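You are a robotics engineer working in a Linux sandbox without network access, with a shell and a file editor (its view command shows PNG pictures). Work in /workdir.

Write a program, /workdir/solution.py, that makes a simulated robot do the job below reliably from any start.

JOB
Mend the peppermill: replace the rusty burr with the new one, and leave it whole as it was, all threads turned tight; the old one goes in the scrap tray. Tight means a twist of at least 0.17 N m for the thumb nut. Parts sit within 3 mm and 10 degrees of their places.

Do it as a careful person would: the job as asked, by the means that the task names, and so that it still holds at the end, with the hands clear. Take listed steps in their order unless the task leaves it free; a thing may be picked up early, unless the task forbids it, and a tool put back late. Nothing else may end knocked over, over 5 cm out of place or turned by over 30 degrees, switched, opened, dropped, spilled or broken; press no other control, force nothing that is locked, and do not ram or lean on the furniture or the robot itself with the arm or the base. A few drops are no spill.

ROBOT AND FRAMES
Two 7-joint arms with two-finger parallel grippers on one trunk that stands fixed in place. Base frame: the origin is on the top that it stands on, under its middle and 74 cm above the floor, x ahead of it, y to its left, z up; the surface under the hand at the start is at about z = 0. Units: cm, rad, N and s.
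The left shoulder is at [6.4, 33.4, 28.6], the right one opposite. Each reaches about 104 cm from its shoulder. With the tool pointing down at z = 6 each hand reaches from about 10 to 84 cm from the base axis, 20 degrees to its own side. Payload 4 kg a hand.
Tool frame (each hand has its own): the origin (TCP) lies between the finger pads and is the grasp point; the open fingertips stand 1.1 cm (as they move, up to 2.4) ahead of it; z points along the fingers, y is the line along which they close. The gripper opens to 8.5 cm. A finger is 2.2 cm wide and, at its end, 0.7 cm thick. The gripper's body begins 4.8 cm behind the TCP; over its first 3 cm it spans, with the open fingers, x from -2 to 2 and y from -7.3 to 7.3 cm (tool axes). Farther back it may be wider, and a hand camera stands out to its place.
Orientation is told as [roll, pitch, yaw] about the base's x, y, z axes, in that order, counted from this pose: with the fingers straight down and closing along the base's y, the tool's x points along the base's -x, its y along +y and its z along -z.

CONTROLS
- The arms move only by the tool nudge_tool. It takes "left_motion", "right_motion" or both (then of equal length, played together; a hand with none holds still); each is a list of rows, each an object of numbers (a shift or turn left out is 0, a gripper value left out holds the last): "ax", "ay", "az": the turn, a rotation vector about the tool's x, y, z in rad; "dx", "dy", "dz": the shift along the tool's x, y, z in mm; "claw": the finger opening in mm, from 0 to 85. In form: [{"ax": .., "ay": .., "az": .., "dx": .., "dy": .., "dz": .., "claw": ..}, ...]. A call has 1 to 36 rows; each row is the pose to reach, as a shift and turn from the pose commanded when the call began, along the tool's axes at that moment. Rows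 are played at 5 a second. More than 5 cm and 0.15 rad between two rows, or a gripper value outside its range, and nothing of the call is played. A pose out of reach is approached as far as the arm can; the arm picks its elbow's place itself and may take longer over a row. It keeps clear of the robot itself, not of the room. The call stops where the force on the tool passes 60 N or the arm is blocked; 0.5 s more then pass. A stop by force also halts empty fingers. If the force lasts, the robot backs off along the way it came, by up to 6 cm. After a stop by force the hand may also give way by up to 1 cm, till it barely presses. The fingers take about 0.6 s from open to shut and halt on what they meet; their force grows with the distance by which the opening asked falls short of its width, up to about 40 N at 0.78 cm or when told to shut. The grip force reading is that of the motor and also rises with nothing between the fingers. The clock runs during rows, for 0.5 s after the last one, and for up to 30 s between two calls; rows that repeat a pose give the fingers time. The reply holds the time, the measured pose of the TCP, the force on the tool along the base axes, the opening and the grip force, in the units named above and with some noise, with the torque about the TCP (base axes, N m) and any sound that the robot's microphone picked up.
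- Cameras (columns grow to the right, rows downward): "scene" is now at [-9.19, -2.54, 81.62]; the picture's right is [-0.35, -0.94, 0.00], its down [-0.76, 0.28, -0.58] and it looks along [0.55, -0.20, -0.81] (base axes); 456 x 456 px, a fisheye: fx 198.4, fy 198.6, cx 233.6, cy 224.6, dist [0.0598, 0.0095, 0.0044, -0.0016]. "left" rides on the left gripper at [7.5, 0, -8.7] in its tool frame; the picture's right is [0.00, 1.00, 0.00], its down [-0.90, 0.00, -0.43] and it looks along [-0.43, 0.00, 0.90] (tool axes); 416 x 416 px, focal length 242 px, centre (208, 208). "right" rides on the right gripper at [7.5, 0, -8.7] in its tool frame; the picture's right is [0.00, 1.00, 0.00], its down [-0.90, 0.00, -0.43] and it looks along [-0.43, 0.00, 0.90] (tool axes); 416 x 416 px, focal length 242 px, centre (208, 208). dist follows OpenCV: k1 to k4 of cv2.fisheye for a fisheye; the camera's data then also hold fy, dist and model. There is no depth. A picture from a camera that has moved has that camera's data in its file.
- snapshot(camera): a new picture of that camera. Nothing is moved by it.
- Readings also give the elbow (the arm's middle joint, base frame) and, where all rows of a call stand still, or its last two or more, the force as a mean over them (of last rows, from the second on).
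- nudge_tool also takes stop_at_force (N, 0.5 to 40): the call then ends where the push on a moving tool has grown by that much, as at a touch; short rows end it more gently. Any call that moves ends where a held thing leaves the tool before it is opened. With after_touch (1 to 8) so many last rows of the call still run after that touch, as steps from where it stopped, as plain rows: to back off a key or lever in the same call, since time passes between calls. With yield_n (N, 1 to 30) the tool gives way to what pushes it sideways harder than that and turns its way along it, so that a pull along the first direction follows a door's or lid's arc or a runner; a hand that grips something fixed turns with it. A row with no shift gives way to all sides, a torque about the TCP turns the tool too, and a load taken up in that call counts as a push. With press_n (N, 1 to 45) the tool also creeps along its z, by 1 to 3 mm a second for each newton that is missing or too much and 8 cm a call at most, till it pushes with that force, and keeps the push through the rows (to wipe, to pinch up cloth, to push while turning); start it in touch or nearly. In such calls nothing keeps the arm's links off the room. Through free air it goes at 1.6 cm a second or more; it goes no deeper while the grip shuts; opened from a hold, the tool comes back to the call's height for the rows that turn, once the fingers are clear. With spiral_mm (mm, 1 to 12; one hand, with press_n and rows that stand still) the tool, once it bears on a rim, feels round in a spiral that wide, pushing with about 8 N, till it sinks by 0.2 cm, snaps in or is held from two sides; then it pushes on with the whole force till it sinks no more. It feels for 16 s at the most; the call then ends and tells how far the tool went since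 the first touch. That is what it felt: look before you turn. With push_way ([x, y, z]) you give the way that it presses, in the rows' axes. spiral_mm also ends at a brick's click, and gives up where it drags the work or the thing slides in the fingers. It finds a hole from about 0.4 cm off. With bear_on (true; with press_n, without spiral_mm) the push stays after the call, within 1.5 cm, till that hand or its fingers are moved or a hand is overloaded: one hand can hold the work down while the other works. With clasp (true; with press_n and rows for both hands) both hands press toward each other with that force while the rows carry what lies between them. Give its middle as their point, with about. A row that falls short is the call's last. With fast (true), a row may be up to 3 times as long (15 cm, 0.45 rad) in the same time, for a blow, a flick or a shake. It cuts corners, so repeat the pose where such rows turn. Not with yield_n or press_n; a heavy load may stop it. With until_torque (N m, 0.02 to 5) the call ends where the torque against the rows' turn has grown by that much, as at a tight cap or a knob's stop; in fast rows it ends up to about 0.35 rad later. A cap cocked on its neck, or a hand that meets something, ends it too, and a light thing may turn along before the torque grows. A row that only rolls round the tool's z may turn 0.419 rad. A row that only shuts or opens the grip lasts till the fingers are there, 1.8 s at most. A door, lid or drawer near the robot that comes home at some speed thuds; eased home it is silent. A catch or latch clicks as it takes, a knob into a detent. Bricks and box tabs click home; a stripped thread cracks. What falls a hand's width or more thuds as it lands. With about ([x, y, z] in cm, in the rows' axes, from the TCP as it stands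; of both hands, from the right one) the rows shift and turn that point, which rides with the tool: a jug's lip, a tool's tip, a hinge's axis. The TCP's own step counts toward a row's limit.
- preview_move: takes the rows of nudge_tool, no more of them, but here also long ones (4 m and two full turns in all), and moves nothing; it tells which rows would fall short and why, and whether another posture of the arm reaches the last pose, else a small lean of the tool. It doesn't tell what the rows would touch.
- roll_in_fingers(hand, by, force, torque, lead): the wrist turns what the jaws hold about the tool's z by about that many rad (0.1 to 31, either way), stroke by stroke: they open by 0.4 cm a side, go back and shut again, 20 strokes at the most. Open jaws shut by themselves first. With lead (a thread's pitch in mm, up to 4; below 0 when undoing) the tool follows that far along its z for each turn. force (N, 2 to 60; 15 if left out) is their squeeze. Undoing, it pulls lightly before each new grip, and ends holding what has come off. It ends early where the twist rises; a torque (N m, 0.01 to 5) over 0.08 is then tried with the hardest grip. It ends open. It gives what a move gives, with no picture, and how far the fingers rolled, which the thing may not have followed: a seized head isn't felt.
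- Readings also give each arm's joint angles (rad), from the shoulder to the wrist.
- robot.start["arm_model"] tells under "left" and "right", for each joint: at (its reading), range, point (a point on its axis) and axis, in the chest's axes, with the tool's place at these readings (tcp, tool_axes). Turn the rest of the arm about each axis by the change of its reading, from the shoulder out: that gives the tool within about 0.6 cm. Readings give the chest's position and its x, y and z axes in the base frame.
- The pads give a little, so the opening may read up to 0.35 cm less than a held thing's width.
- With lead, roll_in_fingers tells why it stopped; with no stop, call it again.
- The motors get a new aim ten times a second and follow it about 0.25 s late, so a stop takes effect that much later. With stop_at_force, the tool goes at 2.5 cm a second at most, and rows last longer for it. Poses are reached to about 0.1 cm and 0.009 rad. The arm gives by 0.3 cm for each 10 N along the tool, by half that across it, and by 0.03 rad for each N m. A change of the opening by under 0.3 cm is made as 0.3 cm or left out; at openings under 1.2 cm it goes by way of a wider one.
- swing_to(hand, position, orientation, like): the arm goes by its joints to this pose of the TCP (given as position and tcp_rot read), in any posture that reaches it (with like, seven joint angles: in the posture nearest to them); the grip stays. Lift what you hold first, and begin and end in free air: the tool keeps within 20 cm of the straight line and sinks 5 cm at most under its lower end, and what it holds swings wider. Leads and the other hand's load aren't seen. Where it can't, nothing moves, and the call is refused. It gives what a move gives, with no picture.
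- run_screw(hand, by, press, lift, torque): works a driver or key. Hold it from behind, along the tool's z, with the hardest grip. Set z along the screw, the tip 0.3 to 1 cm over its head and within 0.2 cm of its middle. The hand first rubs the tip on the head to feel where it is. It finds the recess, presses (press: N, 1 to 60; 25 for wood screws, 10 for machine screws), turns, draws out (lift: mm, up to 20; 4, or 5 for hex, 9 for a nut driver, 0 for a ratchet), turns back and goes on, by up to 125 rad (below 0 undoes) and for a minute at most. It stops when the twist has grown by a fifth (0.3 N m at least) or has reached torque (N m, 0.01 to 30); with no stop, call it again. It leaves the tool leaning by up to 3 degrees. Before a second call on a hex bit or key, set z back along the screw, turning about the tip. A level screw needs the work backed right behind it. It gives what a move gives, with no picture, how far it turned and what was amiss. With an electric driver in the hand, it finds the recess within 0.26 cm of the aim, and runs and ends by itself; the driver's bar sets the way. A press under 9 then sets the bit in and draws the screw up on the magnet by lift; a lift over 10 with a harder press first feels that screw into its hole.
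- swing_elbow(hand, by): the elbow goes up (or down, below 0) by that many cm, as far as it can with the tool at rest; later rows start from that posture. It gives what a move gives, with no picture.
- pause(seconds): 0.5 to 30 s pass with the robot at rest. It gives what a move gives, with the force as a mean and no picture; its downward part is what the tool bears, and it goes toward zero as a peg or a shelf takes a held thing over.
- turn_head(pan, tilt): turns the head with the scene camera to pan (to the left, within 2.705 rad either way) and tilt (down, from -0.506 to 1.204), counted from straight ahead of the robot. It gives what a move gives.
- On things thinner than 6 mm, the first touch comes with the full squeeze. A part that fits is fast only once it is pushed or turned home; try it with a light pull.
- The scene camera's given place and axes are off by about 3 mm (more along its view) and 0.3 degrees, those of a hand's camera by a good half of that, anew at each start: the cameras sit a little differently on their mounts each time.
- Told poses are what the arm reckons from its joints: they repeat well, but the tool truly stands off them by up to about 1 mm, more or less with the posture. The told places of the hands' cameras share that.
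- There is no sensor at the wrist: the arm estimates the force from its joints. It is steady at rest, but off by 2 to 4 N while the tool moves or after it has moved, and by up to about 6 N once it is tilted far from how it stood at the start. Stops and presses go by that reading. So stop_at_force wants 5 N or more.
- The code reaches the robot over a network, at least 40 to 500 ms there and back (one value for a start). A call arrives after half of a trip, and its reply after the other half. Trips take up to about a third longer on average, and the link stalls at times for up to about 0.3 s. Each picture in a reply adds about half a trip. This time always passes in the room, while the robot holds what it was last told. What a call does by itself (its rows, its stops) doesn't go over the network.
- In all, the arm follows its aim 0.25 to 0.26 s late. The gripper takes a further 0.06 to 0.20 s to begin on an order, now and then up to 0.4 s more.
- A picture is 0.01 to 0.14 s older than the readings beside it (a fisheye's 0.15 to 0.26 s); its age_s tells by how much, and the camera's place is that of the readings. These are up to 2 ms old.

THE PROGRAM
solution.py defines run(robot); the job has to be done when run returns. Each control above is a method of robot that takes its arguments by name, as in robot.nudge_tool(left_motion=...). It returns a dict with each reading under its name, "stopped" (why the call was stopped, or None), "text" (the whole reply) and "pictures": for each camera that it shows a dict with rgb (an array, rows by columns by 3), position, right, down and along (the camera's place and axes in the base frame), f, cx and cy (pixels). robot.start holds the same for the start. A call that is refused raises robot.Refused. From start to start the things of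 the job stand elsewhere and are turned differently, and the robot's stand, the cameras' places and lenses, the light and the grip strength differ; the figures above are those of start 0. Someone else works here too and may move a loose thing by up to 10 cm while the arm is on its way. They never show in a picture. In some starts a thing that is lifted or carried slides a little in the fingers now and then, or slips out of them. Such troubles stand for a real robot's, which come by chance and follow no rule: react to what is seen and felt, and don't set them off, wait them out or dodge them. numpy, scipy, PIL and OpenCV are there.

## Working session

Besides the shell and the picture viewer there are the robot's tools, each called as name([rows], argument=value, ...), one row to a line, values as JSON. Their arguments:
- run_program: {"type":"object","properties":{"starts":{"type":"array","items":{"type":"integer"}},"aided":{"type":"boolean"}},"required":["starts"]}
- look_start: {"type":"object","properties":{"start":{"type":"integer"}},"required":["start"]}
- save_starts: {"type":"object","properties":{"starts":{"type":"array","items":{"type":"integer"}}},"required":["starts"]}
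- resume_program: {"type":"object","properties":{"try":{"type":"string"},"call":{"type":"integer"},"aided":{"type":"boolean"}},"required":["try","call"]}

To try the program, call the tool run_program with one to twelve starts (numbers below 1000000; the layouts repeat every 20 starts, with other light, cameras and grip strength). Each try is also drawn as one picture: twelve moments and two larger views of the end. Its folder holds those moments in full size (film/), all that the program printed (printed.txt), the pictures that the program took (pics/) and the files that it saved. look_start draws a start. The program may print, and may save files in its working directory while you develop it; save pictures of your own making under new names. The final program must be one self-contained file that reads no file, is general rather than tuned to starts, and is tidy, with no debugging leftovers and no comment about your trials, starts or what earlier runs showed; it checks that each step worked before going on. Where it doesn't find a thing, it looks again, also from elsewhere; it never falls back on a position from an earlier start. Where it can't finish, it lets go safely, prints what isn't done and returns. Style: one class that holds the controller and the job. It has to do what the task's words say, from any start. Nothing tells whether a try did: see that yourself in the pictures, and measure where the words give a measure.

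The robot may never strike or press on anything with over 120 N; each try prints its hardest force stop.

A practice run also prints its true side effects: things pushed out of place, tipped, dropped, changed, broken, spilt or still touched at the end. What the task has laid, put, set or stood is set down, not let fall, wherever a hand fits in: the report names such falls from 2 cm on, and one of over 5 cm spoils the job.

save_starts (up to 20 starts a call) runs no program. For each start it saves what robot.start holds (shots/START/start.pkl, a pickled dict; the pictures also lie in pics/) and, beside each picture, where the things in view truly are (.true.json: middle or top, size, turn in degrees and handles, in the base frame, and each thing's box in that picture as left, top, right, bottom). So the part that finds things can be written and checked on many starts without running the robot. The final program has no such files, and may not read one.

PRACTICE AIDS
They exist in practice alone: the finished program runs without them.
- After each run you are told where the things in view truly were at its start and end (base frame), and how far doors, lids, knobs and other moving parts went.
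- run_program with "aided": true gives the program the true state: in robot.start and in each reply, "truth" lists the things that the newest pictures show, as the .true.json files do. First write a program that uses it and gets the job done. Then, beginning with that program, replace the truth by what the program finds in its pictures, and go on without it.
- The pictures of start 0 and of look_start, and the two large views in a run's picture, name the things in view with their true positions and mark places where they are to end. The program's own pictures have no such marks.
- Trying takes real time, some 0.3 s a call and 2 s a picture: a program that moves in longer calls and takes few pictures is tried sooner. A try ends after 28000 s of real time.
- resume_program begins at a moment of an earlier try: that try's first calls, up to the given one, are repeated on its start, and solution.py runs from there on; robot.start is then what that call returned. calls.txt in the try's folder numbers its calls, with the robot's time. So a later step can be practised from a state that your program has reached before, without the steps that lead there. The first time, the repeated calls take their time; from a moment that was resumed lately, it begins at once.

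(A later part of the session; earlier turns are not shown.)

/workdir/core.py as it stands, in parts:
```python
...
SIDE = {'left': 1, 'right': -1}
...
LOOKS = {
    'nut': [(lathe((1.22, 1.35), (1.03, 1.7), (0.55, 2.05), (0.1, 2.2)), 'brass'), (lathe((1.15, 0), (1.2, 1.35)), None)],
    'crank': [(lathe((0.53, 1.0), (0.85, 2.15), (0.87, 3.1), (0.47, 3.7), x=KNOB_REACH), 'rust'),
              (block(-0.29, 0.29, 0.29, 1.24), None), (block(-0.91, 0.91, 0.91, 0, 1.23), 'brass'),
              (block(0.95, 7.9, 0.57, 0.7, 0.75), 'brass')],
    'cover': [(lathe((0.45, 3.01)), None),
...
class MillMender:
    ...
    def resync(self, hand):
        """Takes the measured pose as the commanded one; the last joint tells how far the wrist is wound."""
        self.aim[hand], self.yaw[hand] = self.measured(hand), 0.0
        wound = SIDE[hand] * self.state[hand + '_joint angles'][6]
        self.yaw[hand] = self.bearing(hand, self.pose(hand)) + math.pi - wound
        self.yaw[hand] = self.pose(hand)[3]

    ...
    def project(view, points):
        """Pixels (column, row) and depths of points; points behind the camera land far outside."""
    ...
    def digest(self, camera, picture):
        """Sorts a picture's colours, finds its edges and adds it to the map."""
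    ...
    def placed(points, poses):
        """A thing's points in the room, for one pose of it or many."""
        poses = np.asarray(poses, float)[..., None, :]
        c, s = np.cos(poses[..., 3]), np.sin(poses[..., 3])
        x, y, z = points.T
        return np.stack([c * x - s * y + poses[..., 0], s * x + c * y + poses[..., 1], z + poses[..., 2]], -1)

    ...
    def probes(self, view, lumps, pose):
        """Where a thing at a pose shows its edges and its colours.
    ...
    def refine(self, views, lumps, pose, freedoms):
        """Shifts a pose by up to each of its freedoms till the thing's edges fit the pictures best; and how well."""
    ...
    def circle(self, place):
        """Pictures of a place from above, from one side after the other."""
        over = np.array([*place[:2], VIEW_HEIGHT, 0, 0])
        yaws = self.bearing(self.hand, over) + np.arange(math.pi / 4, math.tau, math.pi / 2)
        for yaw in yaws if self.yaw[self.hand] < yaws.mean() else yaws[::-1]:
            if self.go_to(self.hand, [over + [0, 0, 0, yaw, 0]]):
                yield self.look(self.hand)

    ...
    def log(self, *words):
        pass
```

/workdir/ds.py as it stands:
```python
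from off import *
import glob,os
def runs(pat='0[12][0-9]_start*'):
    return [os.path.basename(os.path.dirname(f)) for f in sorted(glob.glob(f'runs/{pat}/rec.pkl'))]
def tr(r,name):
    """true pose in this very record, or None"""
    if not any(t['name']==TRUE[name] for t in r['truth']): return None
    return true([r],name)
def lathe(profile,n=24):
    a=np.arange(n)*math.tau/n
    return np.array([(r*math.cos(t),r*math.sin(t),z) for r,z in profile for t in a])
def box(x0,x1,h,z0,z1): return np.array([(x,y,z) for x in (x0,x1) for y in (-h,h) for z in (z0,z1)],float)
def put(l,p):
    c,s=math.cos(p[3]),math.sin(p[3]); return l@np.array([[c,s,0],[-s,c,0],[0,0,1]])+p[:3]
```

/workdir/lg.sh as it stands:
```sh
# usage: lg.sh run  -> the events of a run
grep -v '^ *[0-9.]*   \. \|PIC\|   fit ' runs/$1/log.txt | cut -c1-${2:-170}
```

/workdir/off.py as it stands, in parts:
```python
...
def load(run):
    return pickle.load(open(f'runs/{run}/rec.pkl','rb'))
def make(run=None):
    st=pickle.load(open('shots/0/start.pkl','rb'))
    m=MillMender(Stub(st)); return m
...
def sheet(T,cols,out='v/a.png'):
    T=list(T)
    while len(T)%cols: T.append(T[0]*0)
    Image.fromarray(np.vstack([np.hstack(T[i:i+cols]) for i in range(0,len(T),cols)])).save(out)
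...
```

run_program(starts=[208,212,218,211,213,214,215,216], aided=true)

```text
start 208: the program ran to its end; ended at 612 s after 297 calls; force stops 0; side effects: none; picture: runs/024_start208/film.png
truly, at the start (base frame, cm): new burr middle [71.0, -25.4, 1.4], turned -71.0 degrees; mill barrel middle [55.0, -16.0, 12.0], turned 0.0 degrees; domed cover middle [55.0, -16.0, 16.9], turned 0.0 degrees; mill crank middle [58.7, -16.0, 20.4], turned 0.0 degrees; thumb nut middle [55.0, -16.0, 20.8], turned 0.0 degrees; mill scrap top [85.5, -20.6, 0.4], turned 35.0 degrees; leaflet middle [35.4, 10.4, 13.3], turned -1.0 degrees; pepper mill base middle [55.0, -16.0, 10.3], turned 0.0 degrees
truly, at the end (base frame, cm): mill barrel middle [55.1, -15.9, 12.0], turned 0.0 degrees; domed cover middle [55.1, -15.9, 16.9], turned -1.0 degrees; mill crank middle [58.7, -16.0, 20.3], turned -1.0 degrees; thumb nut middle [55.0, -15.9, 20.8], turned -9.0 degrees; rusty burr middle [85.9, -20.6, 1.8], turned -93.0 degrees; mill scrap top [85.6, -20.5, 0.4], turned 35.0 degrees; white pizza box left front ear middle [29.6, 52.5, 0.2], turned to -0.0 degrees (shut 90.0, open 0.0); white pizza box front wall middle [29.8, 41.0, 0.2], turned to -0.0 degrees (shut 90.0, open 0.0); white pizza box wall top middle [27.0, 41.0, 0.2], turned to -0.0 degrees (shut 90.0, open 0.0); white pizza box inner wall middle [24.3, 41.0, 0.2], turned to 0.0 degrees (shut 90.0, open 0.0); white pizza box left side middle [41.8, 52.6, 0.2], turned to 0.0 degrees (shut 90.0, open 0.0); white pizza box middle [41.8, 41.0, 0.2], turned -90.0 degrees; white pizza box right front ear middle [29.6, 29.4, 0.2], turned to -0.0 degrees (shut 90.0, open 0.0)
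truly, parts that move: white pizza box right side turns from 90 (shut) to 0 (open) degrees: 0 at the start, 0 to 0 on the way, 0 at the end; white pizza box right back ear turns from 90 (shut) to 0 (open) degrees: 0 at the start, 0 to 0 on the way, 0 at the end; white pizza box right front ear turns from 90 (shut) to 0 (open) degrees: -0 at the start, -0 to -0 on the way, -0 at the end; white pizza box back wall turns from 90 (shut) to 0 (open) degrees: -0 at the start, -0 to -0 on the way, -0 at the end; white pizza box right lid wing turns from 90 (shut) to 0 (open) degrees: 0 at the start, 0 to 0 on the way, 0 at the end; white pizza box lid turns from 90 (shut) to 0 (open) degrees: 0 at the start, 0 to 0 on the way, 0 at the end; white pizza box left back ear turns from 90 (shut) to 0 (open) degrees: 0 at the start, 0 to 0 on the way, 0 at the end; white pizza box front wall turns from 90 (shut) to 0 (open) degrees: -0 at the start, -0 to -0 on the way, -0 at the end
The mill has its new burr and is tight again; the rusty burr is in the scrap tray.
real 629 cpu 22 []

start 212: the program ran to its end; ended at 499 s after 296 calls; force stops 0; side effects: none; picture: runs/024_start212/film.png
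truly, at the start (base frame, cm): new burr middle [37.9, 39.7, 1.4], turned 50.0 degrees; mill barrel middle [55.0, 36.0, 12.0], turned -180.0 degrees; domed cover middle [55.0, 36.0, 16.9], turned -180.0 degrees; mill crank middle [51.3, 36.0, 20.4], turned -180.0 degrees; thumb nut middle [55.0, 36.0, 20.8], turned -180.0 degrees; mill scrap top [34.5, 30.2, 0.4], turned 174.0 degrees; leaflet middle [29.0, 10.9, 13.3], turned 0.0 degrees; white pizza box right lid wing middle [44.2, -10.4, 0.2], turned to 0.0 degrees (shut 90.0, open 0.0); meat pide middle [19.5, -7.5, 2.1], turned 2.0 degrees
truly, at the end (base frame, cm): mill barrel middle [55.0, 35.9, 12.0], turned -180.0 degrees; domed cover middle [55.0, 35.9, 16.9], turned 179.0 degrees; mill crank middle [51.3, 36.0, 20.3], turned 178.0 degrees; thumb nut middle [55.0, 35.9, 20.8], turned 139.0 degrees; rusty burr middle [34.4, 29.9, 1.8], turned -90.0 degrees; mill scrap top [34.5, 30.2, 0.4], turned 174.0 degrees; scrap tray middle [34.5, 30.2, 1.1], turned 174.0 degrees
truly, parts that move: white pizza box right lid wing turns from 90 (shut) to 0 (open) degrees: 0 at the start, 0 to 0 on the way, 0 at the end; white pizza box lid turns from 90 (shut) to 0 (open) degrees: 0 at the start, 0 to 0 on the way, 0 at the end; white pizza box right back ear turns from 90 (shut) to 0 (open) degrees: 0 at the start, 0 to 0 on the way, 0 at the end; white pizza box lid flap turns from 90 (shut) to 0 (open) degrees: 0 at the start, 0 to 0 on the way, 0 at the end; white pizza box back wall turns from 90 (shut) to 0 (open) degrees: -0 at the start, -0 to -0 on the way, -0 at the end; white pizza box left lid wing turns from 90 (shut) to 0 (open) degrees: 0 at the start, 0 to 0 on the way, 0 at the end; white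 pizza box left back ear turns from 90 (shut) to 0 (open) degrees: 0 at the start, 0 to 0 on the way, 0 at the end; white pizza box left side turns from 90 (shut) to 0 (open) degrees: 0 at the start, 0 to 0 on the way, 0 at the end
The mill has its new burr and is tight again; the rusty burr is in the scrap tray.
real 558 cpu 24 []

start 218: the program ran to its end; ended at 562 s after 298 calls; force stops 0; side effects: none; picture: runs/024_start218/film.png
truly, at the start (base frame, cm): new burr middle [2.5, -21.7, 1.4], turned -130.0 degrees; mill barrel middle [14.0, 5.0, 12.0], turned -90.0 degrees; domed cover middle [14.0, 5.0, 16.9], turned -90.0 degrees; mill crank middle [14.0, 1.3, 20.4], turned -90.0 degrees; thumb nut middle [14.0, 5.0, 20.8], turned -90.0 degrees; mill scrap top [19.8, -9.6, 0.4], turned -50.0 degrees; leaflet middle [37.2, 25.5, 13.3], turned -74.0 degrees; leaflet middle [39.1, -21.0, 13.3], turned 90.0 degrees; white pizza box right side middle [59.4, 18.1, 0.2], turned to 0.0 degrees (shut 90.0, open 0.0); white pizza box right back ear middle [59.5, 6.1, 0.2], turned to 0.0 degrees (shut 90.0, open 0.0); white pizza box right front ear middle [59.5, 30.4, 0.2], turned to -0.0 degrees (shut 90.0, open 0.0); white pizza box middle [71.0, 18.1, 0.2], turned 180.0 degrees; white pizza box right lid wing middle [60.4, -5.8, 0.2], turned to 0.0 degrees (shut 90.0, open 0.0); pepper mill base middle [14.0, 5.0, 10.3], turned -90.0 degrees
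truly, at the end (base frame, cm): mill barrel middle [13.8, 5.1, 12.0], turned -93.0 degrees; domed cover middle [13.8, 5.1, 16.9], turned -88.0 degrees; mill crank middle [13.7, 1.4, 20.3], turned -91.0 degrees; thumb nut middle [13.8, 5.1, 20.8], turned -102.0 degrees; rusty burr middle [19.7, -9.6, 1.8], turned -113.0 degrees; mill scrap top [19.8, -9.6, 0.4], turned -50.0 degrees; leaflet middle [37.2, 25.5, 13.3], turned -74.0 degrees; leaflet middle [39.1, -21.0, 13.3], turned 90.0 degrees
truly, parts that move: white pizza box right side turns from 90 (shut) to 0 (open) degrees: 0 at the start, 0 to 0 on the way, 0 at the end; white pizza box right back ear turns from 90 (shut) to 0 (open) degrees: 0 at the start, 0 to 0 on the way, 0 at the end; white pizza box right front ear turns from 90 (shut) to 0 (open) degrees: -0 at the start, -0 to -0 on the way, -0 at the end; white pizza box right lid wing turns from 90 (shut) to 0 (open) degrees: 0 at the start, 0 to 0 on the way, 0 at the end; white pizza box front wall turns from 90 (shut) to 0 (open) degrees: -0 at the start, -0 to -0 on the way, -0 at the end; white pizza box wall top turns from 90 (shut) to 0 (open) degrees: -0 at the start, -0 to -0 on the way, -0 at the end; white pizza box inner wall turns from 90 (shut) to 0 (open) degrees: 0 at the start, 0 to 0 on the way, 0 at the end
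The mill has its new burr and is tight again; the rusty burr is in the scrap tray.
real 615 cpu 22 []

start 211: the program ran to its end; ended at 516 s after 294 calls; force stops 0; side effects: none; picture: runs/024_start211/film.png
truly, at the start (base frame, cm): new burr middle [44.9, 38.6, 1.4], turned -56.0 degrees; mill barrel middle [55.0, 36.0, 12.0], turned 180.0 degrees; domed cover middle [55.0, 36.0, 16.9], turned 180.0 degrees; mill crank middle [51.3, 36.0, 20.4], turned 180.0 degrees; thumb nut middle [55.0, 36.0, 20.8], turned -180.0 degrees; mill scrap top [27.8, 43.9, 0.4], turned 147.0 degrees; leaflet middle [29.0, 10.9, 13.3], turned 0.0 degrees; scrap tray middle [27.8, 43.9, 1.1], turned 147.0 degrees; pepper mill base middle [55.0, 36.0, 10.3], turned 180.0 degrees
truly, at the end (base frame, cm): mill barrel middle [54.9, 36.0, 12.0], turned 179.0 degrees; domed cover middle [55.0, 36.0, 16.9], turned 180.0 degrees; mill crank middle [51.2, 36.1, 20.3], turned 178.0 degrees; thumb nut middle [54.9, 36.0, 20.8], turned 162.0 degrees; rusty burr middle [27.5, 43.9, 1.8], turned 113.0 degrees; mill scrap top [27.8, 43.8, 0.4], turned 147.0 degrees; scrap tray middle [27.8, 43.8, 1.1], turned 147.0 degrees
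truly, parts that move: white pizza box right lid wing turns from 90 (shut) to 0 (open) degrees: 0 at the start, 0 to 0 on the way, 0 at the end; white pizza box lid turns from 90 (shut) to 0 (open) degrees: 0 at the start, 0 to 0 on the way, 0 at the end; white pizza box lid flap turns from 90 (shut) to 0 (open) degrees: 0 at the start, 0 to 0 on the way, 0 at the end; white pizza box right back ear turns from 90 (shut) to 0 (open) degrees: 0 at the start, 0 to 0 on the way, 0 at the end; white pizza box back wall turns from 90 (shut) to 0 (open) degrees: -0 at the start, -0 to -0 on the way, -0 at the end; white pizza box left lid wing turns from 90 (shut) to 0 (open) degrees: 0 at the start, 0 to 0 on the way, 0 at the end; white pizza box left back ear turns from 90 (shut) to 0 (open) degrees: 0 at the start, 0 to 0 on the way, 0 at the end; white pizza box left side turns from 90 (shut) to 0 (open) degrees: 0 at the start, 0 to 0 on the way, 0 at the end
The mill has its new burr and is tight again; the rusty burr is in the scrap tray.
real 585 cpu 23 []

start 213: the program ran to its end; ended at 498 s after 295 calls; force stops 0; side effects: none; picture: runs/024_start213/film.png
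truly, at the start (base frame, cm): new burr middle [40.7, 38.0, 1.4], turned 81.0 degrees; mill barrel middle [55.0, 36.0, 12.0], turned 180.0 degrees; domed cover middle [55.0, 36.0, 16.9], turned 180.0 degrees; mill crank middle [51.3, 36.0, 20.4], turned 180.0 degrees; thumb nut middle [55.0, 36.0, 20.8], turned -180.0 degrees; mill scrap top [33.6, 52.3, 0.4], turned 108.0 degrees; leaflet middle [29.0, 10.9, 13.3], turned 0.0 degrees; pepper mill base middle [55.0, 36.0, 10.3], turned 180.0 degrees; scrap tray middle [33.6, 52.3, 1.1], turned 108.0 degrees; white pizza box right lid wing middle [44.2, -10.4, 0.2], turned to 0.0 degrees (shut 90.0, open 0.0); meat pide middle [19.5, -7.5, 2.1], turned 2.0 degrees
truly, at the end (base frame, cm): mill barrel middle [54.8, 35.8, 12.0], turned 180.0 degrees; domed cover middle [54.9, 35.8, 16.9], turned -180.0 degrees; mill crank middle [51.2, 35.8, 20.3], turned 180.0 degrees; thumb nut middle [54.9, 35.8, 20.8], turned -157.0 degrees; rusty burr middle [33.7, 52.3, 1.8], turned 158.0 degrees; mill scrap top [33.6, 52.3, 0.4], turned 108.0 degrees; scrap tray middle [33.6, 52.3, 1.1], turned 108.0 degrees
truly, parts that move: white pizza box right lid wing turns from 90 (shut) to 0 (open) degrees: 0 at the start, 0 to 0 on the way, 0 at the end; white pizza box lid turns from 90 (shut) to 0 (open) degrees: 0 at the start, 0 to 0 on the way, 0 at the end; white pizza box lid flap turns from 90 (shut) to 0 (open) degrees: 0 at the start, 0 to 0 on the way, 0 at the end; white pizza box right back ear turns from 90 (shut) to 0 (open) degrees: 0 at the start, 0 to 0 on the way, 0 at the end; white pizza box back wall turns from 90 (shut) to 0 (open) degrees: -0 at the start, -0 to -0 on the way, -0 at the end; white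 pizza box left lid wing turns from 90 (shut) to 0 (open) degrees: 0 at the start, 0 to 0 on the way, 0 at the end; white pizza box left back ear turns from 90 (shut) to 0 (open) degrees: 0 at the start, 0 to 0 on the way, 0 at the end; white pizza box left side turns from 90 (shut) to 0 (open) degrees: 0 at the start, 0 to 0 on the way, 0 at the end
The mill has its new burr and is tight again; the rusty burr is in the scrap tray.
real 577 cpu 22 []

start 214: the program ran to its end; ended at 515 s after 297 calls; force stops 0; side effects: none; picture: runs/024_start214/film.png
truly, at the start (base frame, cm): new burr middle [43.5, 47.1, 1.4], turned 11.0 degrees; mill barrel middle [55.0, 36.0, 12.0], turned -180.0 degrees; domed cover middle [55.0, 36.0, 16.9], turned -180.0 degrees; mill crank middle [51.3, 36.0, 20.4], turned -180.0 degrees; thumb nut middle [55.0, 36.0, 20.8], turned -180.0 degrees; mill scrap top [35.1, 35.6, 0.4], turned 143.0 degrees; leaflet middle [29.0, 10.9, 13.3], turned 0.0 degrees; scrap tray middle [35.1, 35.6, 1.1], turned 143.0 degrees
truly, at the end (base frame, cm): mill barrel middle [55.2, 36.0, 12.0], turned -178.0 degrees; domed cover middle [55.1, 36.0, 16.9], turned -178.0 degrees; mill crank middle [51.5, 36.0, 20.3], turned -180.0 degrees; thumb nut middle [55.2, 36.0, 20.8], turned -98.0 degrees; rusty burr middle [35.1, 35.6, 1.8], turned -157.0 degrees; mill scrap top [35.1, 35.6, 0.4], turned 143.0 degrees; scrap tray middle [35.1, 35.6, 1.1], turned 143.0 degrees
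truly, parts that move: white pizza box right lid wing turns from 90 (shut) to 0 (open) degrees: 0 at the start, 0 to 0 on the way, 0 at the end; white pizza box lid turns from 90 (shut) to 0 (open) degrees: 0 at the start, 0 to 0 on the way, 0 at the end; white pizza box lid flap turns from 90 (shut) to 0 (open) degrees: 0 at the start, 0 to 0 on the way, 0 at the end; white pizza box right back ear turns from 90 (shut) to 0 (open) degrees: 0 at the start, 0 to 0 on the way, 0 at the end; white pizza box back wall turns from 90 (shut) to 0 (open) degrees: -0 at the start, -0 to -0 on the way, -0 at the end; white pizza box left lid wing turns from 90 (shut) to 0 (open) degrees: 0 at the start, 0 to 0 on the way, 0 at the end; white pizza box left back ear turns from 90 (shut) to 0 (open) degrees: 0 at the start, 0 to 0 on the way, 0 at the end; white pizza box left side turns from 90 (shut) to 0 (open) degrees: 0 at the start, 0 to 0 on the way, 0 at the end
The mill has its new burr and is tight again; the rusty burr is in the scrap tray.
real 553 cpu 23 []

start 215: the program ran to its end; ended at 508 s after 296 calls; force stops 0; side effects: none; picture: runs/024_start215/film.png
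truly, at the start (base frame, cm): new burr middle [42.3, 48.8, 1.4], turned 146.0 degrees; mill barrel middle [55.0, 36.0, 12.0], turned 180.0 degrees; domed cover middle [55.0, 36.0, 16.9], turned 180.0 degrees; mill crank middle [51.3, 36.0, 20.4], turned 180.0 degrees; thumb nut middle [55.0, 36.0, 20.8], turned -180.0 degrees; mill scrap top [23.8, 40.4, 0.4], turned 107.0 degrees; leaflet middle [29.0, 10.9, 13.3], turned 0.0 degrees; scrap tray middle [23.8, 40.4, 1.1], turned 107.0 degrees; pepper mill base middle [55.0, 36.0, 10.3], turned 180.0 degrees
truly, at the end (base frame, cm): mill barrel middle [54.6, 35.7, 12.0], turned 179.0 degrees; domed cover middle [54.7, 35.7, 16.9], turned 177.0 degrees; mill crank middle [51.0, 35.9, 20.3], turned 178.0 degrees; thumb nut middle [54.7, 35.7, 20.8], turned 144.0 degrees; rusty burr middle [24.0, 40.6, 1.8], turned 135.0 degrees; mill scrap top [23.8, 40.4, 0.4], turned 107.0 degrees; scrap tray middle [23.8, 40.4, 1.1], turned 107.0 degrees
truly, parts that move: white pizza box right lid wing turns from 90 (shut) to 0 (open) degrees: 0 at the start, 0 to 0 on the way, 0 at the end; white pizza box lid turns from 90 (shut) to 0 (open) degrees: 0 at the start, 0 to 0 on the way, 0 at the end; white pizza box right back ear turns from 90 (shut) to 0 (open) degrees: 0 at the start, 0 to 0 on the way, 0 at the end; white pizza box lid flap turns from 90 (shut) to 0 (open) degrees: 0 at the start, 0 to 0 on the way, 0 at the end; white pizza box back wall turns from 90 (shut) to 0 (open) degrees: -0 at the start, -0 to -0 on the way, -0 at the end; white pizza box left lid wing turns from 90 (shut) to 0 (open) degrees: 0 at the start, 0 to 0 on the way, 0 at the end; white pizza box left back ear turns from 90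 (shut) to 0 (open) degrees: 0 at the start, 0 to 0 on the way, 0 at the end; white pizza box left side turns from 90 (shut) to 0 (open) degrees: 0 at the start, 0 to 0 on the way, 0 at the end
The mill has its new burr and is tight again; the rusty burr is in the scrap tray.
real 593 cpu 23 []

start 216: the program ran to its end; ended at 998 s after 429 calls; force stops 0; side effects: none; picture: runs/024_start216/film.png
truly, at the start (base frame, cm): new burr middle [59.6, -16.3, 1.4], turned -178.0 degrees; mill barrel middle [50.0, -21.0, 12.0], turned 0.0 degrees; domed cover middle [50.0, -21.0, 16.9], turned 0.0 degrees; mill crank middle [53.7, -21.0, 20.4], turned 0.0 degrees; thumb nut middle [50.0, -21.0, 20.8], turned 0.0 degrees; mill scrap top [73.6, -19.4, 0.4], turned -8.0 degrees; leaflet middle [29.7, 4.6, 13.3], turned -12.0 degrees; pepper mill base middle [50.0, -21.0, 10.3], turned 0.0 degrees
truly, at the end (base frame, cm): mill barrel middle [50.1, -20.9, 12.0], turned 3.0 degrees; domed cover middle [50.1, -21.0, 16.9], turned 5.0 degrees; mill crank middle [53.9, -20.8, 20.1], turned 1.0 degrees; mill scrap top [73.7, -19.3, 0.4], turned -8.0 degrees; white pizza box left front ear middle [24.6, 47.5, 0.2], turned to -0.0 degrees (shut 90.0, open 0.0); white pizza box left side middle [36.8, 47.6, 0.2], turned to 0.0 degrees (shut 90.0, open 0.0); white pizza box front wall middle [24.8, 36.0, 0.2], turned to -0.0 degrees (shut 90.0, open 0.0); white pizza box middle [36.8, 36.0, 0.2], turned -90.0 degrees; white pizza box wall top middle [22.0, 36.0, 0.2], turned to -0.0 degrees (shut 90.0, open 0.0); white pizza box inner wall middle [19.3, 36.0, 0.2], turned to 0.0 degrees (shut 90.0, open 0.0); white pizza box left back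 ear middle [48.9, 47.5, 0.2], turned to 0.0 degrees (shut 90.0, open 0.0)
truly, parts that move: white pizza box right back ear turns from 90 (shut) to 0 (open) degrees: 0 at the start, 0 to 0 on the way, 0 at the end; white pizza box right side turns from 90 (shut) to 0 (open) degrees: 0 at the start, 0 to 0 on the way, 0 at the end; white pizza box right lid wing turns from 90 (shut) to 0 (open) degrees: 0 at the start, 0 to 0 on the way, 0 at the end; white pizza box back wall turns from 90 (shut) to 0 (open) degrees: -0 at the start, -0 to -0 on the way, -0 at the end; white pizza box lid turns from 90 (shut) to 0 (open) degrees: 0 at the start, 0 to 0 on the way, 0 at the end; white pizza box right front ear turns from 90 (shut) to 0 (open) degrees: -0 at the start, -0 to -0 on the way, -0 at the end; white pizza box left back ear turns from 90 (shut) to 0 (open) degrees: 0 at the start, 0 to 0 on the way, 0 at the end; white pizza box left lid wing turns from 90 (shut) to 0 (open) degrees: 0 at the start, 0 to 0 on the way, 0 at the end
Stopped: neither hand finds a way to move the nut.
Not done: nut to the mill
real 977 cpu 27 ['search barrel', 'search nut', 'search nut']
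```

```bash
cd /workdir && sh lg.sh 024_start216 150 | awk '/TRANSFER barrel table/{c=1} c' | grep -v 'mounted?\|slid' | head -70
```

```text
 207.2 TRANSFER barrel table
 211.0 SPOT barrel True [ 50.1  -20.77   8.     0.02] err [0.1  0.13 0.   0.  ] tilt 0 | mill [ 50.1  -20.77   0.     0.02] err [-0.    0.23  0.    0.
 224.4 OVER table True [in hand [0.01, 0.06, -0.05] tilt 1] 
 232.2 SPOT barrel True [ 41.38 -34.67   0.     0.8 ] err [-0.02  0.13  0.    0.  ] tilt 0 | mill 
 232.2 TRANSFER old burr tray
 237.0 SPOT old burr True [ 50.03 -20.74   8.7    0.01] err [-0.07  0.16  0.   -0.  ] tilt 0 | mill [ 50.03 -20.74   0.     0.01] err [-0.07  0.26  0.
 257.2 OVER tray True [in hand [0.19, -0.01, -0.01] tilt 0] [ 73.66 -18.88   0.    -0.14] err [0.06 0.52 0.   0.17] tilt 0
 265.1 SPOT old burr True [ 74.02 -19.25   0.4   -0.8 ] err [0.02 0.15 0.   0.  ] tilt 0 | mill 
 265.1 TRANSFER new burr mill
 269.3 SPOT new burr True [ 59.6  -16.17   0.    -0.  ] err [-0.    0.13  0.    0.  ] tilt 0 | mill 
 282.5 OVER mill True [in hand [0.04, -0.02, -0.04] tilt 0] [ 50.08 -20.76   0.     0.  ] err [-0.02  0.24  0.   -0.93] tilt 0
 297.4 MOUNT new burr 0.01
 302.3 SPOT new burr True [ 50.1  -20.72   8.7    0.01] err [-0.    0.18  0.   -0.  ] tilt 0 | mill [ 50.1  -20.72   0.     0.01] err [-0.    0.28  0.
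 302.3 TRANSFER barrel mill
 305.7 SPOT barrel True [ 41.34 -34.67   0.     0.8 ] err [-0.06  0.13  0.    0.  ] tilt 0 | mill 
 310.9 LOST barrel
 313.6 SEARCH barrel
 324.1 SEARCHED barrel [ 32.73 -32.79   0.     0.8 ] err [0.03 0.21 0.   0.  ] tilt 0
 326.9 SPOT barrel True [ 32.74 -32.85   0.     0.8 ] err [0.04 0.15 0.   0.  ] tilt 0 | mill 
 337.6 OVER mill True [in hand [-0.02, -0.12, 0.02] tilt 0] [ 50.1  -20.74   0.     0.02] err [-0.    0.26  0.   -0.08] tilt 0
 346.1 MOUNT barrel 0.07
 350.4 SPOT barrel True [ 50.12 -20.77   8.     0.01] err [ 0.02  0.13  0.   -0.  ] tilt 0 | mill [ 50.12 -20.77   0.     0.01] err [ 0.02  0.23  0.  
 350.4 TRANSFER cover mill
 353.8 SPOT cover True [ 35.18 -22.71   0.     0.4 ] err [-0.02  0.09  0.   -0.  ] tilt 0 | mill 
 364.1 OVER mill True [in hand [0.11, -0.04, -0.01] tilt 0] [ 50.12 -20.76   0.     0.01] err [ 0.02  0.24  0.   -0.33] tilt 0
 374.1 MOUNT cover -0.02
 378.4 SPOT cover True [ 50.09 -20.81  15.4    0.02] err [-0.01  0.09  0.   -0.  ] tilt 0 | mill [ 50.09 -20.81   0.     0.02] err [-0.01  0.09  0.   
 378.4 TRANSFER crank mill
 381.7 SPOT crank True [ 60.54 -32.25   0.     0.01] err [0.06 0.15 0.   0.43] tilt 0 | mill 
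 391.9 OVER mill True [in hand [-0.01, -0.1, 0.02] tilt 0] [ 50.1  -20.76   0.     0.01] err [ 0.    0.14  0.   -0.21] tilt 0
 401.1 MOUNT crank 0.02
 404.9 SPOT crank True [ 50.19 -20.76  18.5    0.01] err [ 0.17  0.21  0.   -0.19] tilt 5 | mill [ 50.19 -20.76   0.     0.01] err [ 0.09  0.14  0.   
 404.9 TRANSFER nut mill
 408.9 SPOT nut True [ 49.68 -38.17   0.    -1.1 ] err [-0.02  0.13  0.   -0.  ] tilt 0 | mill 
 421.0 OVER mill True [in hand [0.11, 0.01, -0.35] tilt 0] [ 50.14 -20.74   0.     0.04] err [0.04 0.16 0.   1.57] tilt 0
 425.0 MOUNT nut -0.12
 621.8 SPOT nut False [ 50.16 -20.77  19.7    0.01] err [12.66 -7.37 19.7  -0.  ] tilt 0 | mill [ 50.16 -20.77   0.     0.01] err [ 0.06  0.13  0.   -
 621.8 SEARCH nut
 644.1 SEARCHED nut [ 37.53 -13.27   0.     0.  ] err [ 0.03  0.13  0.   -0.  ] tilt 0
 650.8 SPOT nut True [ 37.48 -13.27   0.     0.  ] err [-0.02  0.13  0.   -0.  ] tilt 0 | mill 
 662.9 OVER mill True [in hand [0.21, 0.02, -0.55] tilt 1] [ 50.11 -20.74   0.     0.05] err [0.01 0.16 0.   1.73] tilt 0
 666.2 MOUNT nut -0.18
 949.1 SPOT nut False [ 50.08 -20.8   19.7   -0.01] err [-2.32 -8.8  20.2   0.  ] tilt 86 | mill [ 50.08 -20.8    0.    -0.01] err [-0.02  0.2   0.   
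 949.1 SEARCH nut
 992.8 SEARCHED nut [ 52.59 -11.86   0.    -0.  ] err [0.19 0.14 0.5  0.  ] tilt 86
```

View /workdir/runs/024_start216/film.png

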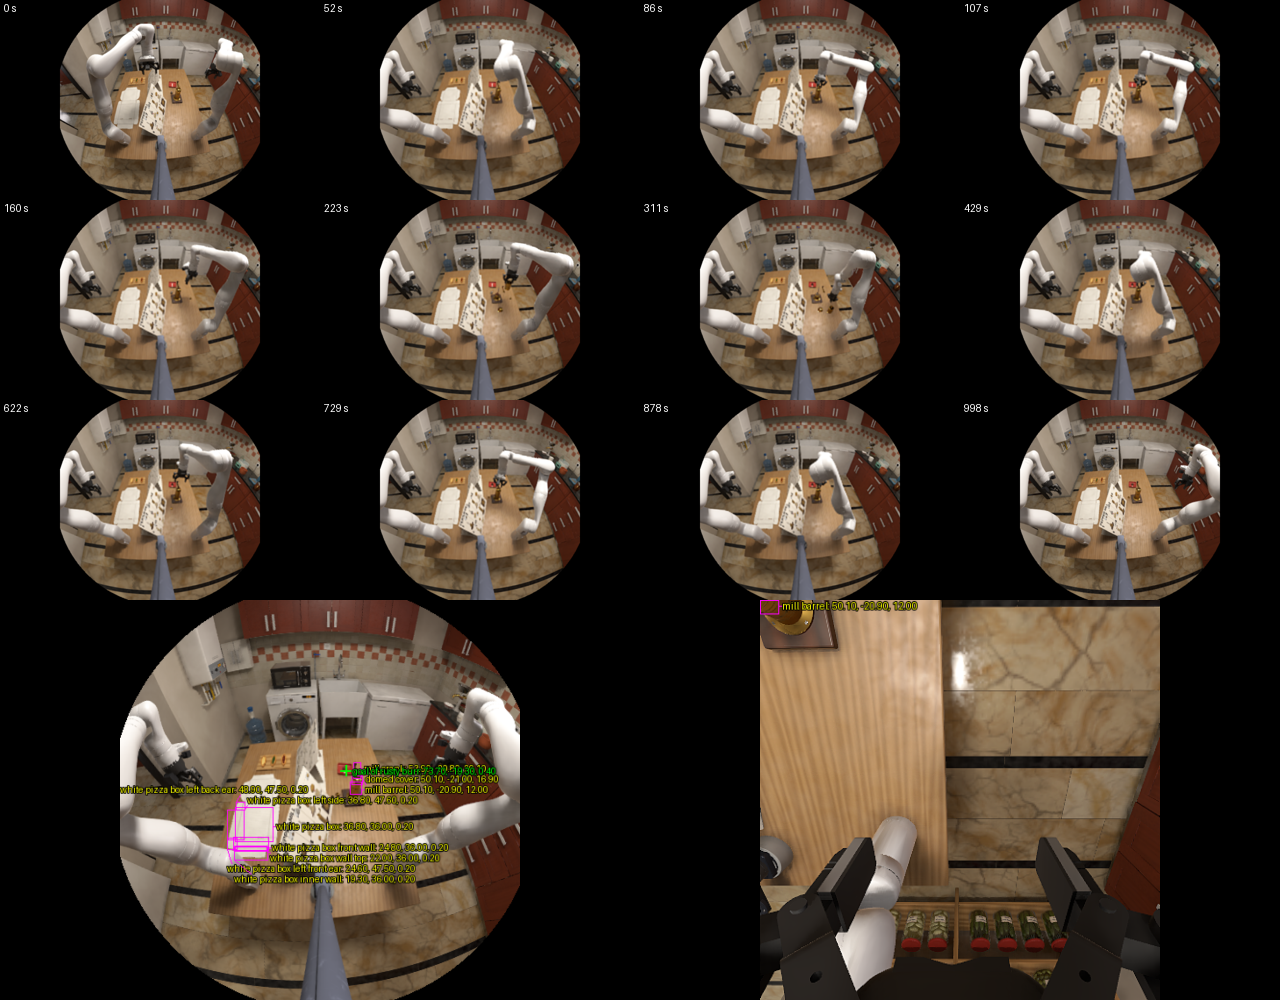

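```bash
cd /workdir && cat > dl.sh <<'EOF'
# usage: dl.sh run t0 t1 -> the calls between two times
awk -v a=$2 -v b=$3 '$1>=a && $1<=b' runs/$1/log.txt | sed -e 's/ q \[[^]]*\] e \[[^]]*\]//' -e 's/  */ /g' | cut -c1-${4:-200}
EOF
sh dl.sh 024_start216 408 475; echo; sh dl.sh 024_start216 650 690
```

```text
 408.9 . nudge r [49.71, -38.17, 8.66] [0.0, 0.0, 2.429] F [-0.7, 1.3, 0.8] w 8.51 
 408.9 PIC 40 spot nut
 408.9 fit nut [ 49.68 -38.17 0. -1.1 ] 1 0.6 0.99
 408.9 SPOT nut True [ 49.68 -38.17 0. -1.1 ] err [-0.02 0.13 0. -0. ] tilt 0 | mill 
 410.9 . nudge r [49.67, -38.22, 5.34] [0.0, 0.0, 2.433] F [0.6, -0.6, 1.9] w 4.24 
 412.8 . nudge r {'stop_at_force': 9} [49.7, -38.25, 2.8] [0.0, 0.0, 2.433] F [0.4, 0.3, 2.2] w 4.24 
 414.1 . nudge r [49.7, -38.25, 2.81] [0.0, 0.0, 2.433] F [0.5, 0.3, 2.2] w 2.49 
 415.5 . nudge r [49.7, -38.19, 6.79] [0.0, 0.0, 2.433] F [0.4, 0.1, 0.4] w 2.49 [in hand [0.07, 0.01, -0.01] tilt 0]
 418.7 . nudge r [49.89, -29.49, 25.79] [0.002, -0.002, -2.905] F [-0.1, 0.2, 1.1] w 2.49 [in hand [0.08, 0.01, -0.01] tilt 0]
 421.0 . nudge r [50.17, -20.74, 25.82] [0.0, 0.0, -1.951] F [-0.4, -0.3, 0.1] w 2.49 [in hand [0.11, 0.01, 0.02] tilt 0]
 421.0 PIC 41 over mill nut
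 421.0 slid nut -0.38 0.39
 421.0 fit mill [ 50.14 -20.74 0. 0.04] 1 0.53 0.38
 421.0 OVER mill True [in hand [0.11, 0.01, -0.35] tilt 0] [ 50.14 -20.74 0. 0.04] err [0.04 0.16 0. 1.57] tilt 0
 423.2 . nudge r [50.09, -20.7, 24.75] [0.0, 0.0, -1.955] F [-0.7, -0.6, 0.5] w 2.49 [in hand [0.07, 0.01, -0.42] tilt 0]
 425.0 . nudge r {'stop_at_force': 5} [50.11, -20.74, 23.35] [0.0, 0.0, -1.955] F [0.2, 0.2, 1.4] w 2.49 5 (right hand): TOUCH [in hand [0.1, -0.02, -0.42] tilt 0]
 425.0 MOUNT nut -0.12
 427.1 . nudge r [50.18, -20.63, 23.37] [0.0, 0.003, 2.334] F [-0.1, 0.0, 2.6] w 2.49 [in hand [0.05, -0.04, -0.41] tilt 0]
 428.2 . nudge r [50.17, -20.74, 23.35] [0.0, 0.003, 2.334] F [0.4, 0.3, 1.0] w 3.55 heard: thud [in hand [-13.85, -2.22, 20.23] tilt 75]
 429.1 . nudge r [50.1, -20.71, 23.16] [0.0, 0.003, 2.334] F [0.6, 0.1, 1.5] w 3.55 [in hand [-14.0, 4.05, 19.94] tilt 0]
 429.9 . nudge r [50.11, -20.75, 23.18] [0.0, 0.003, 2.334] F [0.4, 0.0, 1.3] w 3.55 [in hand [-14.03, 4.03, 19.96] tilt 0]
 433.8 . nudge r [50.04, -20.77, 23.09] [-0.002, -0.005, -0.471] F [0.9, 0.3, 1.2] w 3.55 [in hand [14.7, 0.92, 19.84] tilt 0]
 435.6 . nudge r [50.04, -20.77, 23.09] [-0.002, -0.005, -0.471] F [0.9, 0.2, 1.2] w 2.03 [in hand [14.7, 0.92, 19.84] tilt 0]
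 439.8 . nudge r [50.14, -20.64, 23.08] [-0.007, 0.0, 1.014] F [0.8, 0.8, 1.3] w 2.03 [in hand [0.6, 14.72, 19.8] tilt 0]
 440.8 . nudge r [50.14, -20.75, 23.06] [-0.004, -0.005, 1.01] F [0.5, 0.6, 0.9] w 3.55 [in hand [0.68, 14.71, 19.82] tilt 0]
 445.0 . nudge r [50.14, -20.81, 23.09] [0.005, -0.005, -0.471] F [0.1, 0.0, 1.1] w 3.55 [in hand [14.81, 0.75, 19.85] tilt 0]
 446.0 . nudge r [50.13, -20.79, 23.05] [0.002, -0.004, -0.474] F [0.0, -0.1, 1.4] w 2.03 [in hand [14.77, 0.76, 19.82] tilt 0]
 450.3 . nudge r [50.1, -20.71, 22.98] [-0.006, 0.0, 1.011] F [0.1, 0.1, 1.4] w 2.03 [in hand [0.56, 14.7, 19.72] tilt 0]
 451.4 . nudge r [50.09, -20.72, 22.96] [-0.004, 0.0, 1.012] F [0.0, 0.4, 1.4] w 3.55 [in hand [0.53, 14.65, 19.73] tilt 0]
 455.6 . nudge r [50.2, -20.81, 22.98] [0.007, -0.002, -0.472] F [0.0, 0.3, 0.3] w 3.55 [in hand [14.79, 0.66, 19.78] tilt 0]
 456.8 . nudge r [50.09, -20.8, 23.0] [0.0, -0.005, -0.469] F [0.6, 0.2, -0.1] w 2.03 [in hand [14.75, 0.91, 19.75] tilt 0]
 461.0 . nudge r [50.06, -20.67, 22.93] [-0.007, 0.0, 1.005] F [-0.3, 0.4, 1.9] w 2.03 [in hand [0.66, 14.66, 19.65] tilt 0]
 462.0 . nudge r [50.09, -20.76, 22.91] [-0.004, 0.002, 1.017] F [-0.3, 0.2, 2.0] w 3.55 [in hand [0.38, 14.67, 19.68] tilt 0]
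 466.2 . nudge r [50.18, -20.79, 22.89] [0.005, -0.002, -0.464] F [-0.7, -0.5, 1.1] w 3.55 [in hand [14.76, 0.82, 19.69] tilt 0]
 467.2 . nudge r [50.13, -20.76, 22.9] [0.004, -0.002, -0.468] F [-0.5, -0.4, 1.0] w 2.03 [in hand [14.7, 0.78, 19.7] tilt 0]
 471.4 . nudge r [50.07, -20.65, 22.8] [-0.005, -0.004, 1.011] F [-0.1, 1.0, 0.0] w 2.03 [in hand [0.69, 14.62, 19.55] tilt 0]
 472.7 . nudge r [50.07, -20.7, 22.76] [-0.003, -0.001, 1.012] F [0.0, 0.8, 0.4] w 3.55 [in hand [0.56, 14.6, 19.54] tilt 0]

 650.8 . nudge r [37.59, -13.19, 8.61] [0.003, 0.006, 1.571] F [-1.2, 0.1, 1.0] w 8.51 
 650.8 PIC 48 spot nut
 650.8 fit nut [ 37.48 -13.27 0. 0. ] 1 0.6 0.99
 650.8 SPOT nut True [ 37.48 -13.27 0. 0. ] err [-0.02 0.13 0. -0. ] tilt 0 | mill 
 652.3 . nudge r [37.58, -13.33, 5.38] [0.002, 0.002, 1.572] F [-0.5, -0.5, 1.5] w 4.24 
 654.2 . nudge r {'stop_at_force': 9} [37.59, -13.25, 2.81] [0.002, 0.0, 1.572] F [-0.2, -0.4, 0.4] w 4.24 
 655.5 . nudge r [37.59, -13.27, 2.81] [0.002, 0.0, 1.572] F [-0.3, -0.8, 1.4] w 2.43 
 656.9 . nudge r [37.52, -13.25, 6.79] [0.002, 0.0, 1.572] F [-0.6, -0.8, 0.9] w 2.43 [in hand [0.15, 0.01, -0.01] tilt 1]
 660.0 . nudge r [37.71, -27.37, 25.93] [0.003, 0.0, 2.943] F [0.3, -0.8, 0.7] w 2.43 [in hand [0.19, -0.02, 0.03] tilt 1]
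 662.9 . nudge r [50.21, -20.79, 25.82] [-0.002, 0.001, -1.96] F [-0.1, -0.1, -0.3] w 2.43 [in hand [0.21, 0.02, 0.02] tilt 1]
 662.9 PIC 49 over mill nut
 662.9 slid nut -0.47 0.4
 662.9 fit mill [ 50.11 -20.74 0. 0.05] 1 0.55 0.41
 662.9 OVER mill True [in hand [0.21, 0.02, -0.55] tilt 1] [ 50.11 -20.74 0. 0.05] err [0.01 0.16 0. 1.73] tilt 0
 664.3 . nudge r [50.17, -20.76, 24.84] [-0.002, 0.0, -1.962] F [-0.8, -1.2, 0.4] w 2.43 [in hand [0.16, -0.03, -0.43] tilt 1]
 666.2 . nudge r {'stop_at_force': 5} [50.2, -20.76, 23.39] [0.0, 0.0, -1.962] F [-0.1, 0.2, 1.5] w 2.43 5 (right hand): TOUCH [in hand [0.19, 0.03, -0.48] tilt 1]
 666.2 MOUNT nut -0.18
 668.4 . nudge r [50.18, -20.72, 23.41] [-0.001, -0.004, 2.32] F [0.2, 0.1, 1.6] w 2.43 [in hand [0.15, -0.03, -0.46] tilt 1]
 669.5 . nudge r [50.19, -20.7, 23.25] [-0.001, -0.002, 2.32] F [0.0, -0.3, 1.0] w 3.55 [in hand [0.56, -0.59, 0.78] tilt 54]
 670.3 . nudge r [50.19, -20.69, 23.18] [-0.001, -0.002, 2.32] F [0.0, -0.3, 1.2] w 3.55 [in hand [0.57, -0.58, 0.81] tilt 57]
 671.2 . nudge r [50.19, -20.7, 23.18] [-0.001, -0.002, 2.32] F [0.0, -0.2, 1.2] w 3.55 [in hand [0.56, -0.59, 0.81] tilt 57]
 674.5 . nudge r [50.16, -20.75, 23.12] [0.002, 0.0, -0.471] F [0.1, 0.2, 1.2] w 3.55 heard: thud [in hand [1.97, 8.77, 20.37] tilt 86]
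 675.6 . nudge r [50.14, -20.72, 23.09] [0.0, 0.002, -0.471] F [0.0, -0.1, 1.3] w 2.07 [in hand [1.9, 8.8, 20.33] tilt 86]
 680.0 . nudge r [50.2, -20.71, 23.08] [-0.005, 0.0, 1.007] F [0.6, 0.2, 0.2] w 2.07 [in hand [-8.54, 2.91, 20.3] tilt 86]
 681.1 . nudge r [50.13, -20.71, 23.06] [-0.005, 0.0, 1.009] F [0.9, -0.2, 0.0] w 3.55 [in hand [-8.58, 2.84, 20.28] tilt 86]
 685.2 . nudge r [50.2, -20.75, 23.1] [0.002, -0.003, -0.468] F [-1.2, 0.3, 1.2] w 3.55 [in hand [2.06, 8.75, 20.34] tilt 86]
 686.3 . nudge r [50.16, -20.73, 23.05] [0.0, -0.003, -0.471] F [-0.4, -0.2, 1.1] w 2.07 [in hand [2.04, 8.8, 20.28] tilt 86]
```

```bash
cd /workdir && for r in 208 211 212 213 214 215 218; do echo $r; awk '/TRANSFER nut mill/{c=1} c' runs/024_start$r/log.txt | grep -A4 'slid' | grep -v PIC| sed -e 's/ q \[[^]]*\] e \[[^]]*\]//' -e 's/  */ /g' | grep -v fit | cut -c1-190; grep 'MOUNT nut' runs/024_start$r/log.txt; done
```

```text
208
 466.5 slid nut -0.33 0.45
 466.5 OVER mill True [in hand [0.11, -0.02, -0.36] tilt 1] [ 55.02 -15.8 0. 0.03] err [0.02 0.2 0. 1.95] tilt 0
 468.5 . nudge r [55.01, -15.84, 24.68] [0.004, 0.0, -1.975] F [-1.5, 1.4, -0.7] w 2.48 [in hand [0.15, 0.02, -0.35] tilt 0]
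 470.5 . nudge r {'stop_at_force': 5} [55.03, -15.8, 23.36] [0.002, 0.0, -1.975] F [0.8, 1.1, 1.1] w 2.48 5 (right hand): TOUCH [in hand [0.2, -0.02, -0.37] tilt 0]
 470.5 MOUNT nut -0.07
211
 385.5 slid nut 0.2 0.51
 385.5 OVER mill True [in hand [-0.19, 0.09, 0.14] tilt 0] [54.96 36.12 0. 3.13] err [-0.04 0.12 0. -0.75] tilt 0
 386.9 . nudge l [54.9, 35.96, 24.13] [0.004, -0.004, -1.967] F [2.3, -2.2, -1.0] w 2.48 [in hand [-0.16, 0.01, 0.13] tilt 0]
 388.6 . nudge l {'stop_at_force': 5} [54.96, 35.99, 23.0] [0.004, -0.002, -1.965] F [0.0, -1.8, 0.2] w 2.48 5 (left hand): TOUCH [in hand [-0.08, 0.02, 0.1] tilt 0]
 388.6 MOUNT nut 0.1
212
 378.3 slid nut -0.02 0.56
 378.3 OVER mill True [in hand [0.1, -0.02, -0.06] tilt 0] [54.94 35.9 0. 3.12] err [-0.06 -0.1 0. -1.36] tilt 0
 379.4 . nudge l [54.97, 35.75, 24.32] [-0.002, -0.002, -1.962] F [1.3, -0.1, 2.0] w 2.44 [in hand [0.1, -0.02, 0.02] tilt 0]
 381.0 . nudge l {'stop_at_force': 5} [54.92, 35.79, 23.05] [-0.002, 0.0, -1.962] F [0.2, 0.3, 1.2] w 2.44 5 (left hand): TOUCH [in hand [0.17, -0.0, -0.05] tilt 0]
 381.0 MOUNT nut -0.05
213
 372.9 slid nut 0.09 0.5
 372.9 OVER mill True [in hand [0.15, -0.05, -0.07] tilt 0] [54.82 35.75 0. 3.13] err [-0.08 -0.15 0. -1.49] tilt 0
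 374.1 . nudge l [54.74, 35.6, 24.32] [-0.002, -0.002, -1.957] F [0.0, 0.0, -0.8] w 2.39 [in hand [0.1, -0.01, -0.08] tilt 0]
 375.8 . nudge l {'stop_at_force': 5} [54.85, 35.62, 23.0] [0.0, 0.0, -1.957] F [-0.6, -1.0, 0.7] w 2.39 5 (left hand): TOUCH [in hand [0.16, -0.06, -0.1] tilt 0]
 375.8 MOUNT nut -0.1
214
 389.7 slid nut 0.0 0.53
 389.7 OVER mill True [in hand [-0.01, -0.01, -0.04] tilt 0] [55.15 36. 0. 3.18] err [-0.05 -0. 0. -0.03] tilt 0
 391.0 . nudge l [55.09, 35.95, 24.42] [-0.002, 0.0, -2.327] F [1.5, 0.4, 1.0] w 2.49 [in hand [-0.04, -0.02, 0.02] tilt 0]
 392.7 . nudge l {'stop_at_force': 5} [55.14, 35.95, 23.08] [-0.002, 0.002, -2.327] F [0.9, 0.7, 3.2] w 2.49 5 (left hand): TOUCH [in hand [-0.01, 0.01, -0.02] tilt 0]
 392.7 MOUNT nut -0.02
215
 384.4 slid nut 0.04 0.56
 384.4 OVER mill True [in hand [0.07, 0.08, -0.08] tilt 0] [54.62 35.73 0. 3.12] err [-0.18 0.03 0. -1.21] tilt 0
 385.5 . nudge l [54.66, 35.77, 24.41] [0.003, -0.005, -1.972] F [1.9, 1.6, 0.7] w 2.44 [in hand [0.03, 0.02, -0.09] tilt 0]
 387.3 . nudge l {'stop_at_force': 5} [54.75, 35.73, 22.98] [0.005, -0.005, -1.972] F [1.3, 1.2, 0.0] w 2.44 5 (left hand): TOUCH [in hand [-0.02, 0.04, -0.12] tilt 0]
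 387.3 MOUNT nut -0.12
218
 421.6 slid nut -0.07 0.3
 421.6 OVER mill True [in hand [-0.16, 0.0, -0.06] tilt 1] [13.68 5.08 0. 4.73] err [-0.12 -0.02 0. 0.29] tilt 0
 423.0 . nudge r [13.84, 5.09, 24.29] [0.002, -0.005, -0.777] F [-1.4, 0.9, 0.7] w 2.48 [in hand [-0.13, 0.04, -0.01] tilt 1]
 424.7 . nudge r {'stop_at_force': 5} [13.81, 5.08, 23.06] [0.002, -0.005, -0.777] F [-0.6, 1.2, 1.6] w 2.48 5 (right hand): TOUCH [in hand [-0.07, 0.0, -0.04] tilt 0]
 424.7 MOUNT nut -0.04
```

```bash
cd /workdir && cat > rp.py <<'EOF'
"""replay helpers for new-style records"""
from ds import *
import time
np.set_printoptions(suppress=True,linewidth=200)
def at(r,m=None):
    m=m or make(); m.chart=lambda *a:None
    m.state=r['state']; m.lens_shift=dict(r['lens']); m.things={k:v.copy() for k,v in r['things'].items()}; m.held=r['held'] and dict(r['held']); m.hand=r['hand']
    for h in SIDE: m.resync(h)
    return m,m.digest(r['camera'],r['picture'])
def overlay(m,v,items,centre,half=60,zoom=4):
    c=m.project(v,centre)[0].astype(int); x0,y0=np.clip(c-half,0,416-2*half)
    im=cv2.resize(v['rgb'][y0:y0+2*half,x0:x0+2*half],None,fx=zoom,fy=zoom,interpolation=cv2.INTER_CUBIC)
    for lumps,pose,col in items:
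        e=m.probes(v,lumps,pose)[0]
        for p in m.project(v,m.placed(e,pose))[0]:
            cv2.circle(im,tuple(np.round((p-[x0,y0]+0.5)*zoom-0.5).astype(int).tolist()),1,col,-1)
    return im
EOF
cat > q1.py <<'EOF'
from rp import *
T=[]
for run in ('024_start216','024_start208','024_start211','024_start213'):
    recs=load(run)
    for r in [r for r in recs if r['tag'].startswith('over') and r['tag'].endswith('nut')][:2]:
        m,v=at(r); p=m.things['nut']; R=r['tcp'][1]
        q,s=m.refine([v],LOOKS['nut'],p,[[0,0,0.8,0]]); q2,s2=m.refine([v],LOOKS['nut'],p,[[*0.5*R[:,0],0]])
        print(run,r['tag'],np.round(q-p,2),round(s,2),np.round(R.T@(q2-p)[:3],2),round(s2,2),np.round(r['held']['offset'],2),np.round(r['lens'][r['camera']],2))
        T.append(overlay(m,v,[(LOOKS['nut'],p,(0,255,0))],p[:3]+[0,0,1],40,4))
sheet(T,4)
EOF
python3 q1.py
```

```text
024_start216 over table nut [ 0.    0.   -0.33  0.  ] 0.5 [ 0.23 -0.   -0.  ] 0.52 [0.03 0.   3.13] [ 0.25 -0.17 -0.04]
024_start216 over mill nut [ 0.    0.   -0.38  0.  ] 0.39 [ 0.27 -0.    0.  ] 0.37 [-0.06  0.    3.18] [ 0.25 -0.17 -0.04]
024_start208 over table nut [ 0.    0.   -0.47  0.  ] 0.33 [ 0.28 -0.    0.  ] 0.31 [-0.02  0.    3.27] [ 0.11 -0.15  0.01]
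024_start208 over mill nut [ 0.    0.   -0.33  0.  ] 0.45 [ 0.25  0.   -0.  ] 0.47 [0.01 0.   3.13] [ 0.11 -0.15  0.01]
024_start211 over table nut [ 0.    0.   -0.11  0.  ] 0.5 [ 0.07 -0.    0.  ] 0.47 [0.04 0.   2.8 ] [-0.02 -0.05  0.31]
024_start211 over mill nut [0.  0.  0.2 0. ] 0.51 [-0.15  0.   -0.  ] 0.57 [0.11 0.   2.6 ] [-0.02 -0.05  0.31]
024_start213 over table nut [0.   0.   0.07 0.  ] 0.31 [-0.04 -0.    0.  ] 0.32 [0.02 0.   2.8 ] [ 0.04  0.07 -0.09]
024_start213 over mill nut [0.   0.   0.09 0.  ] 0.5 [-0.07 -0.   -0.  ] 0.52 [0.12 0.   2.8 ] [ 0.04  0.07 -0.09]
```

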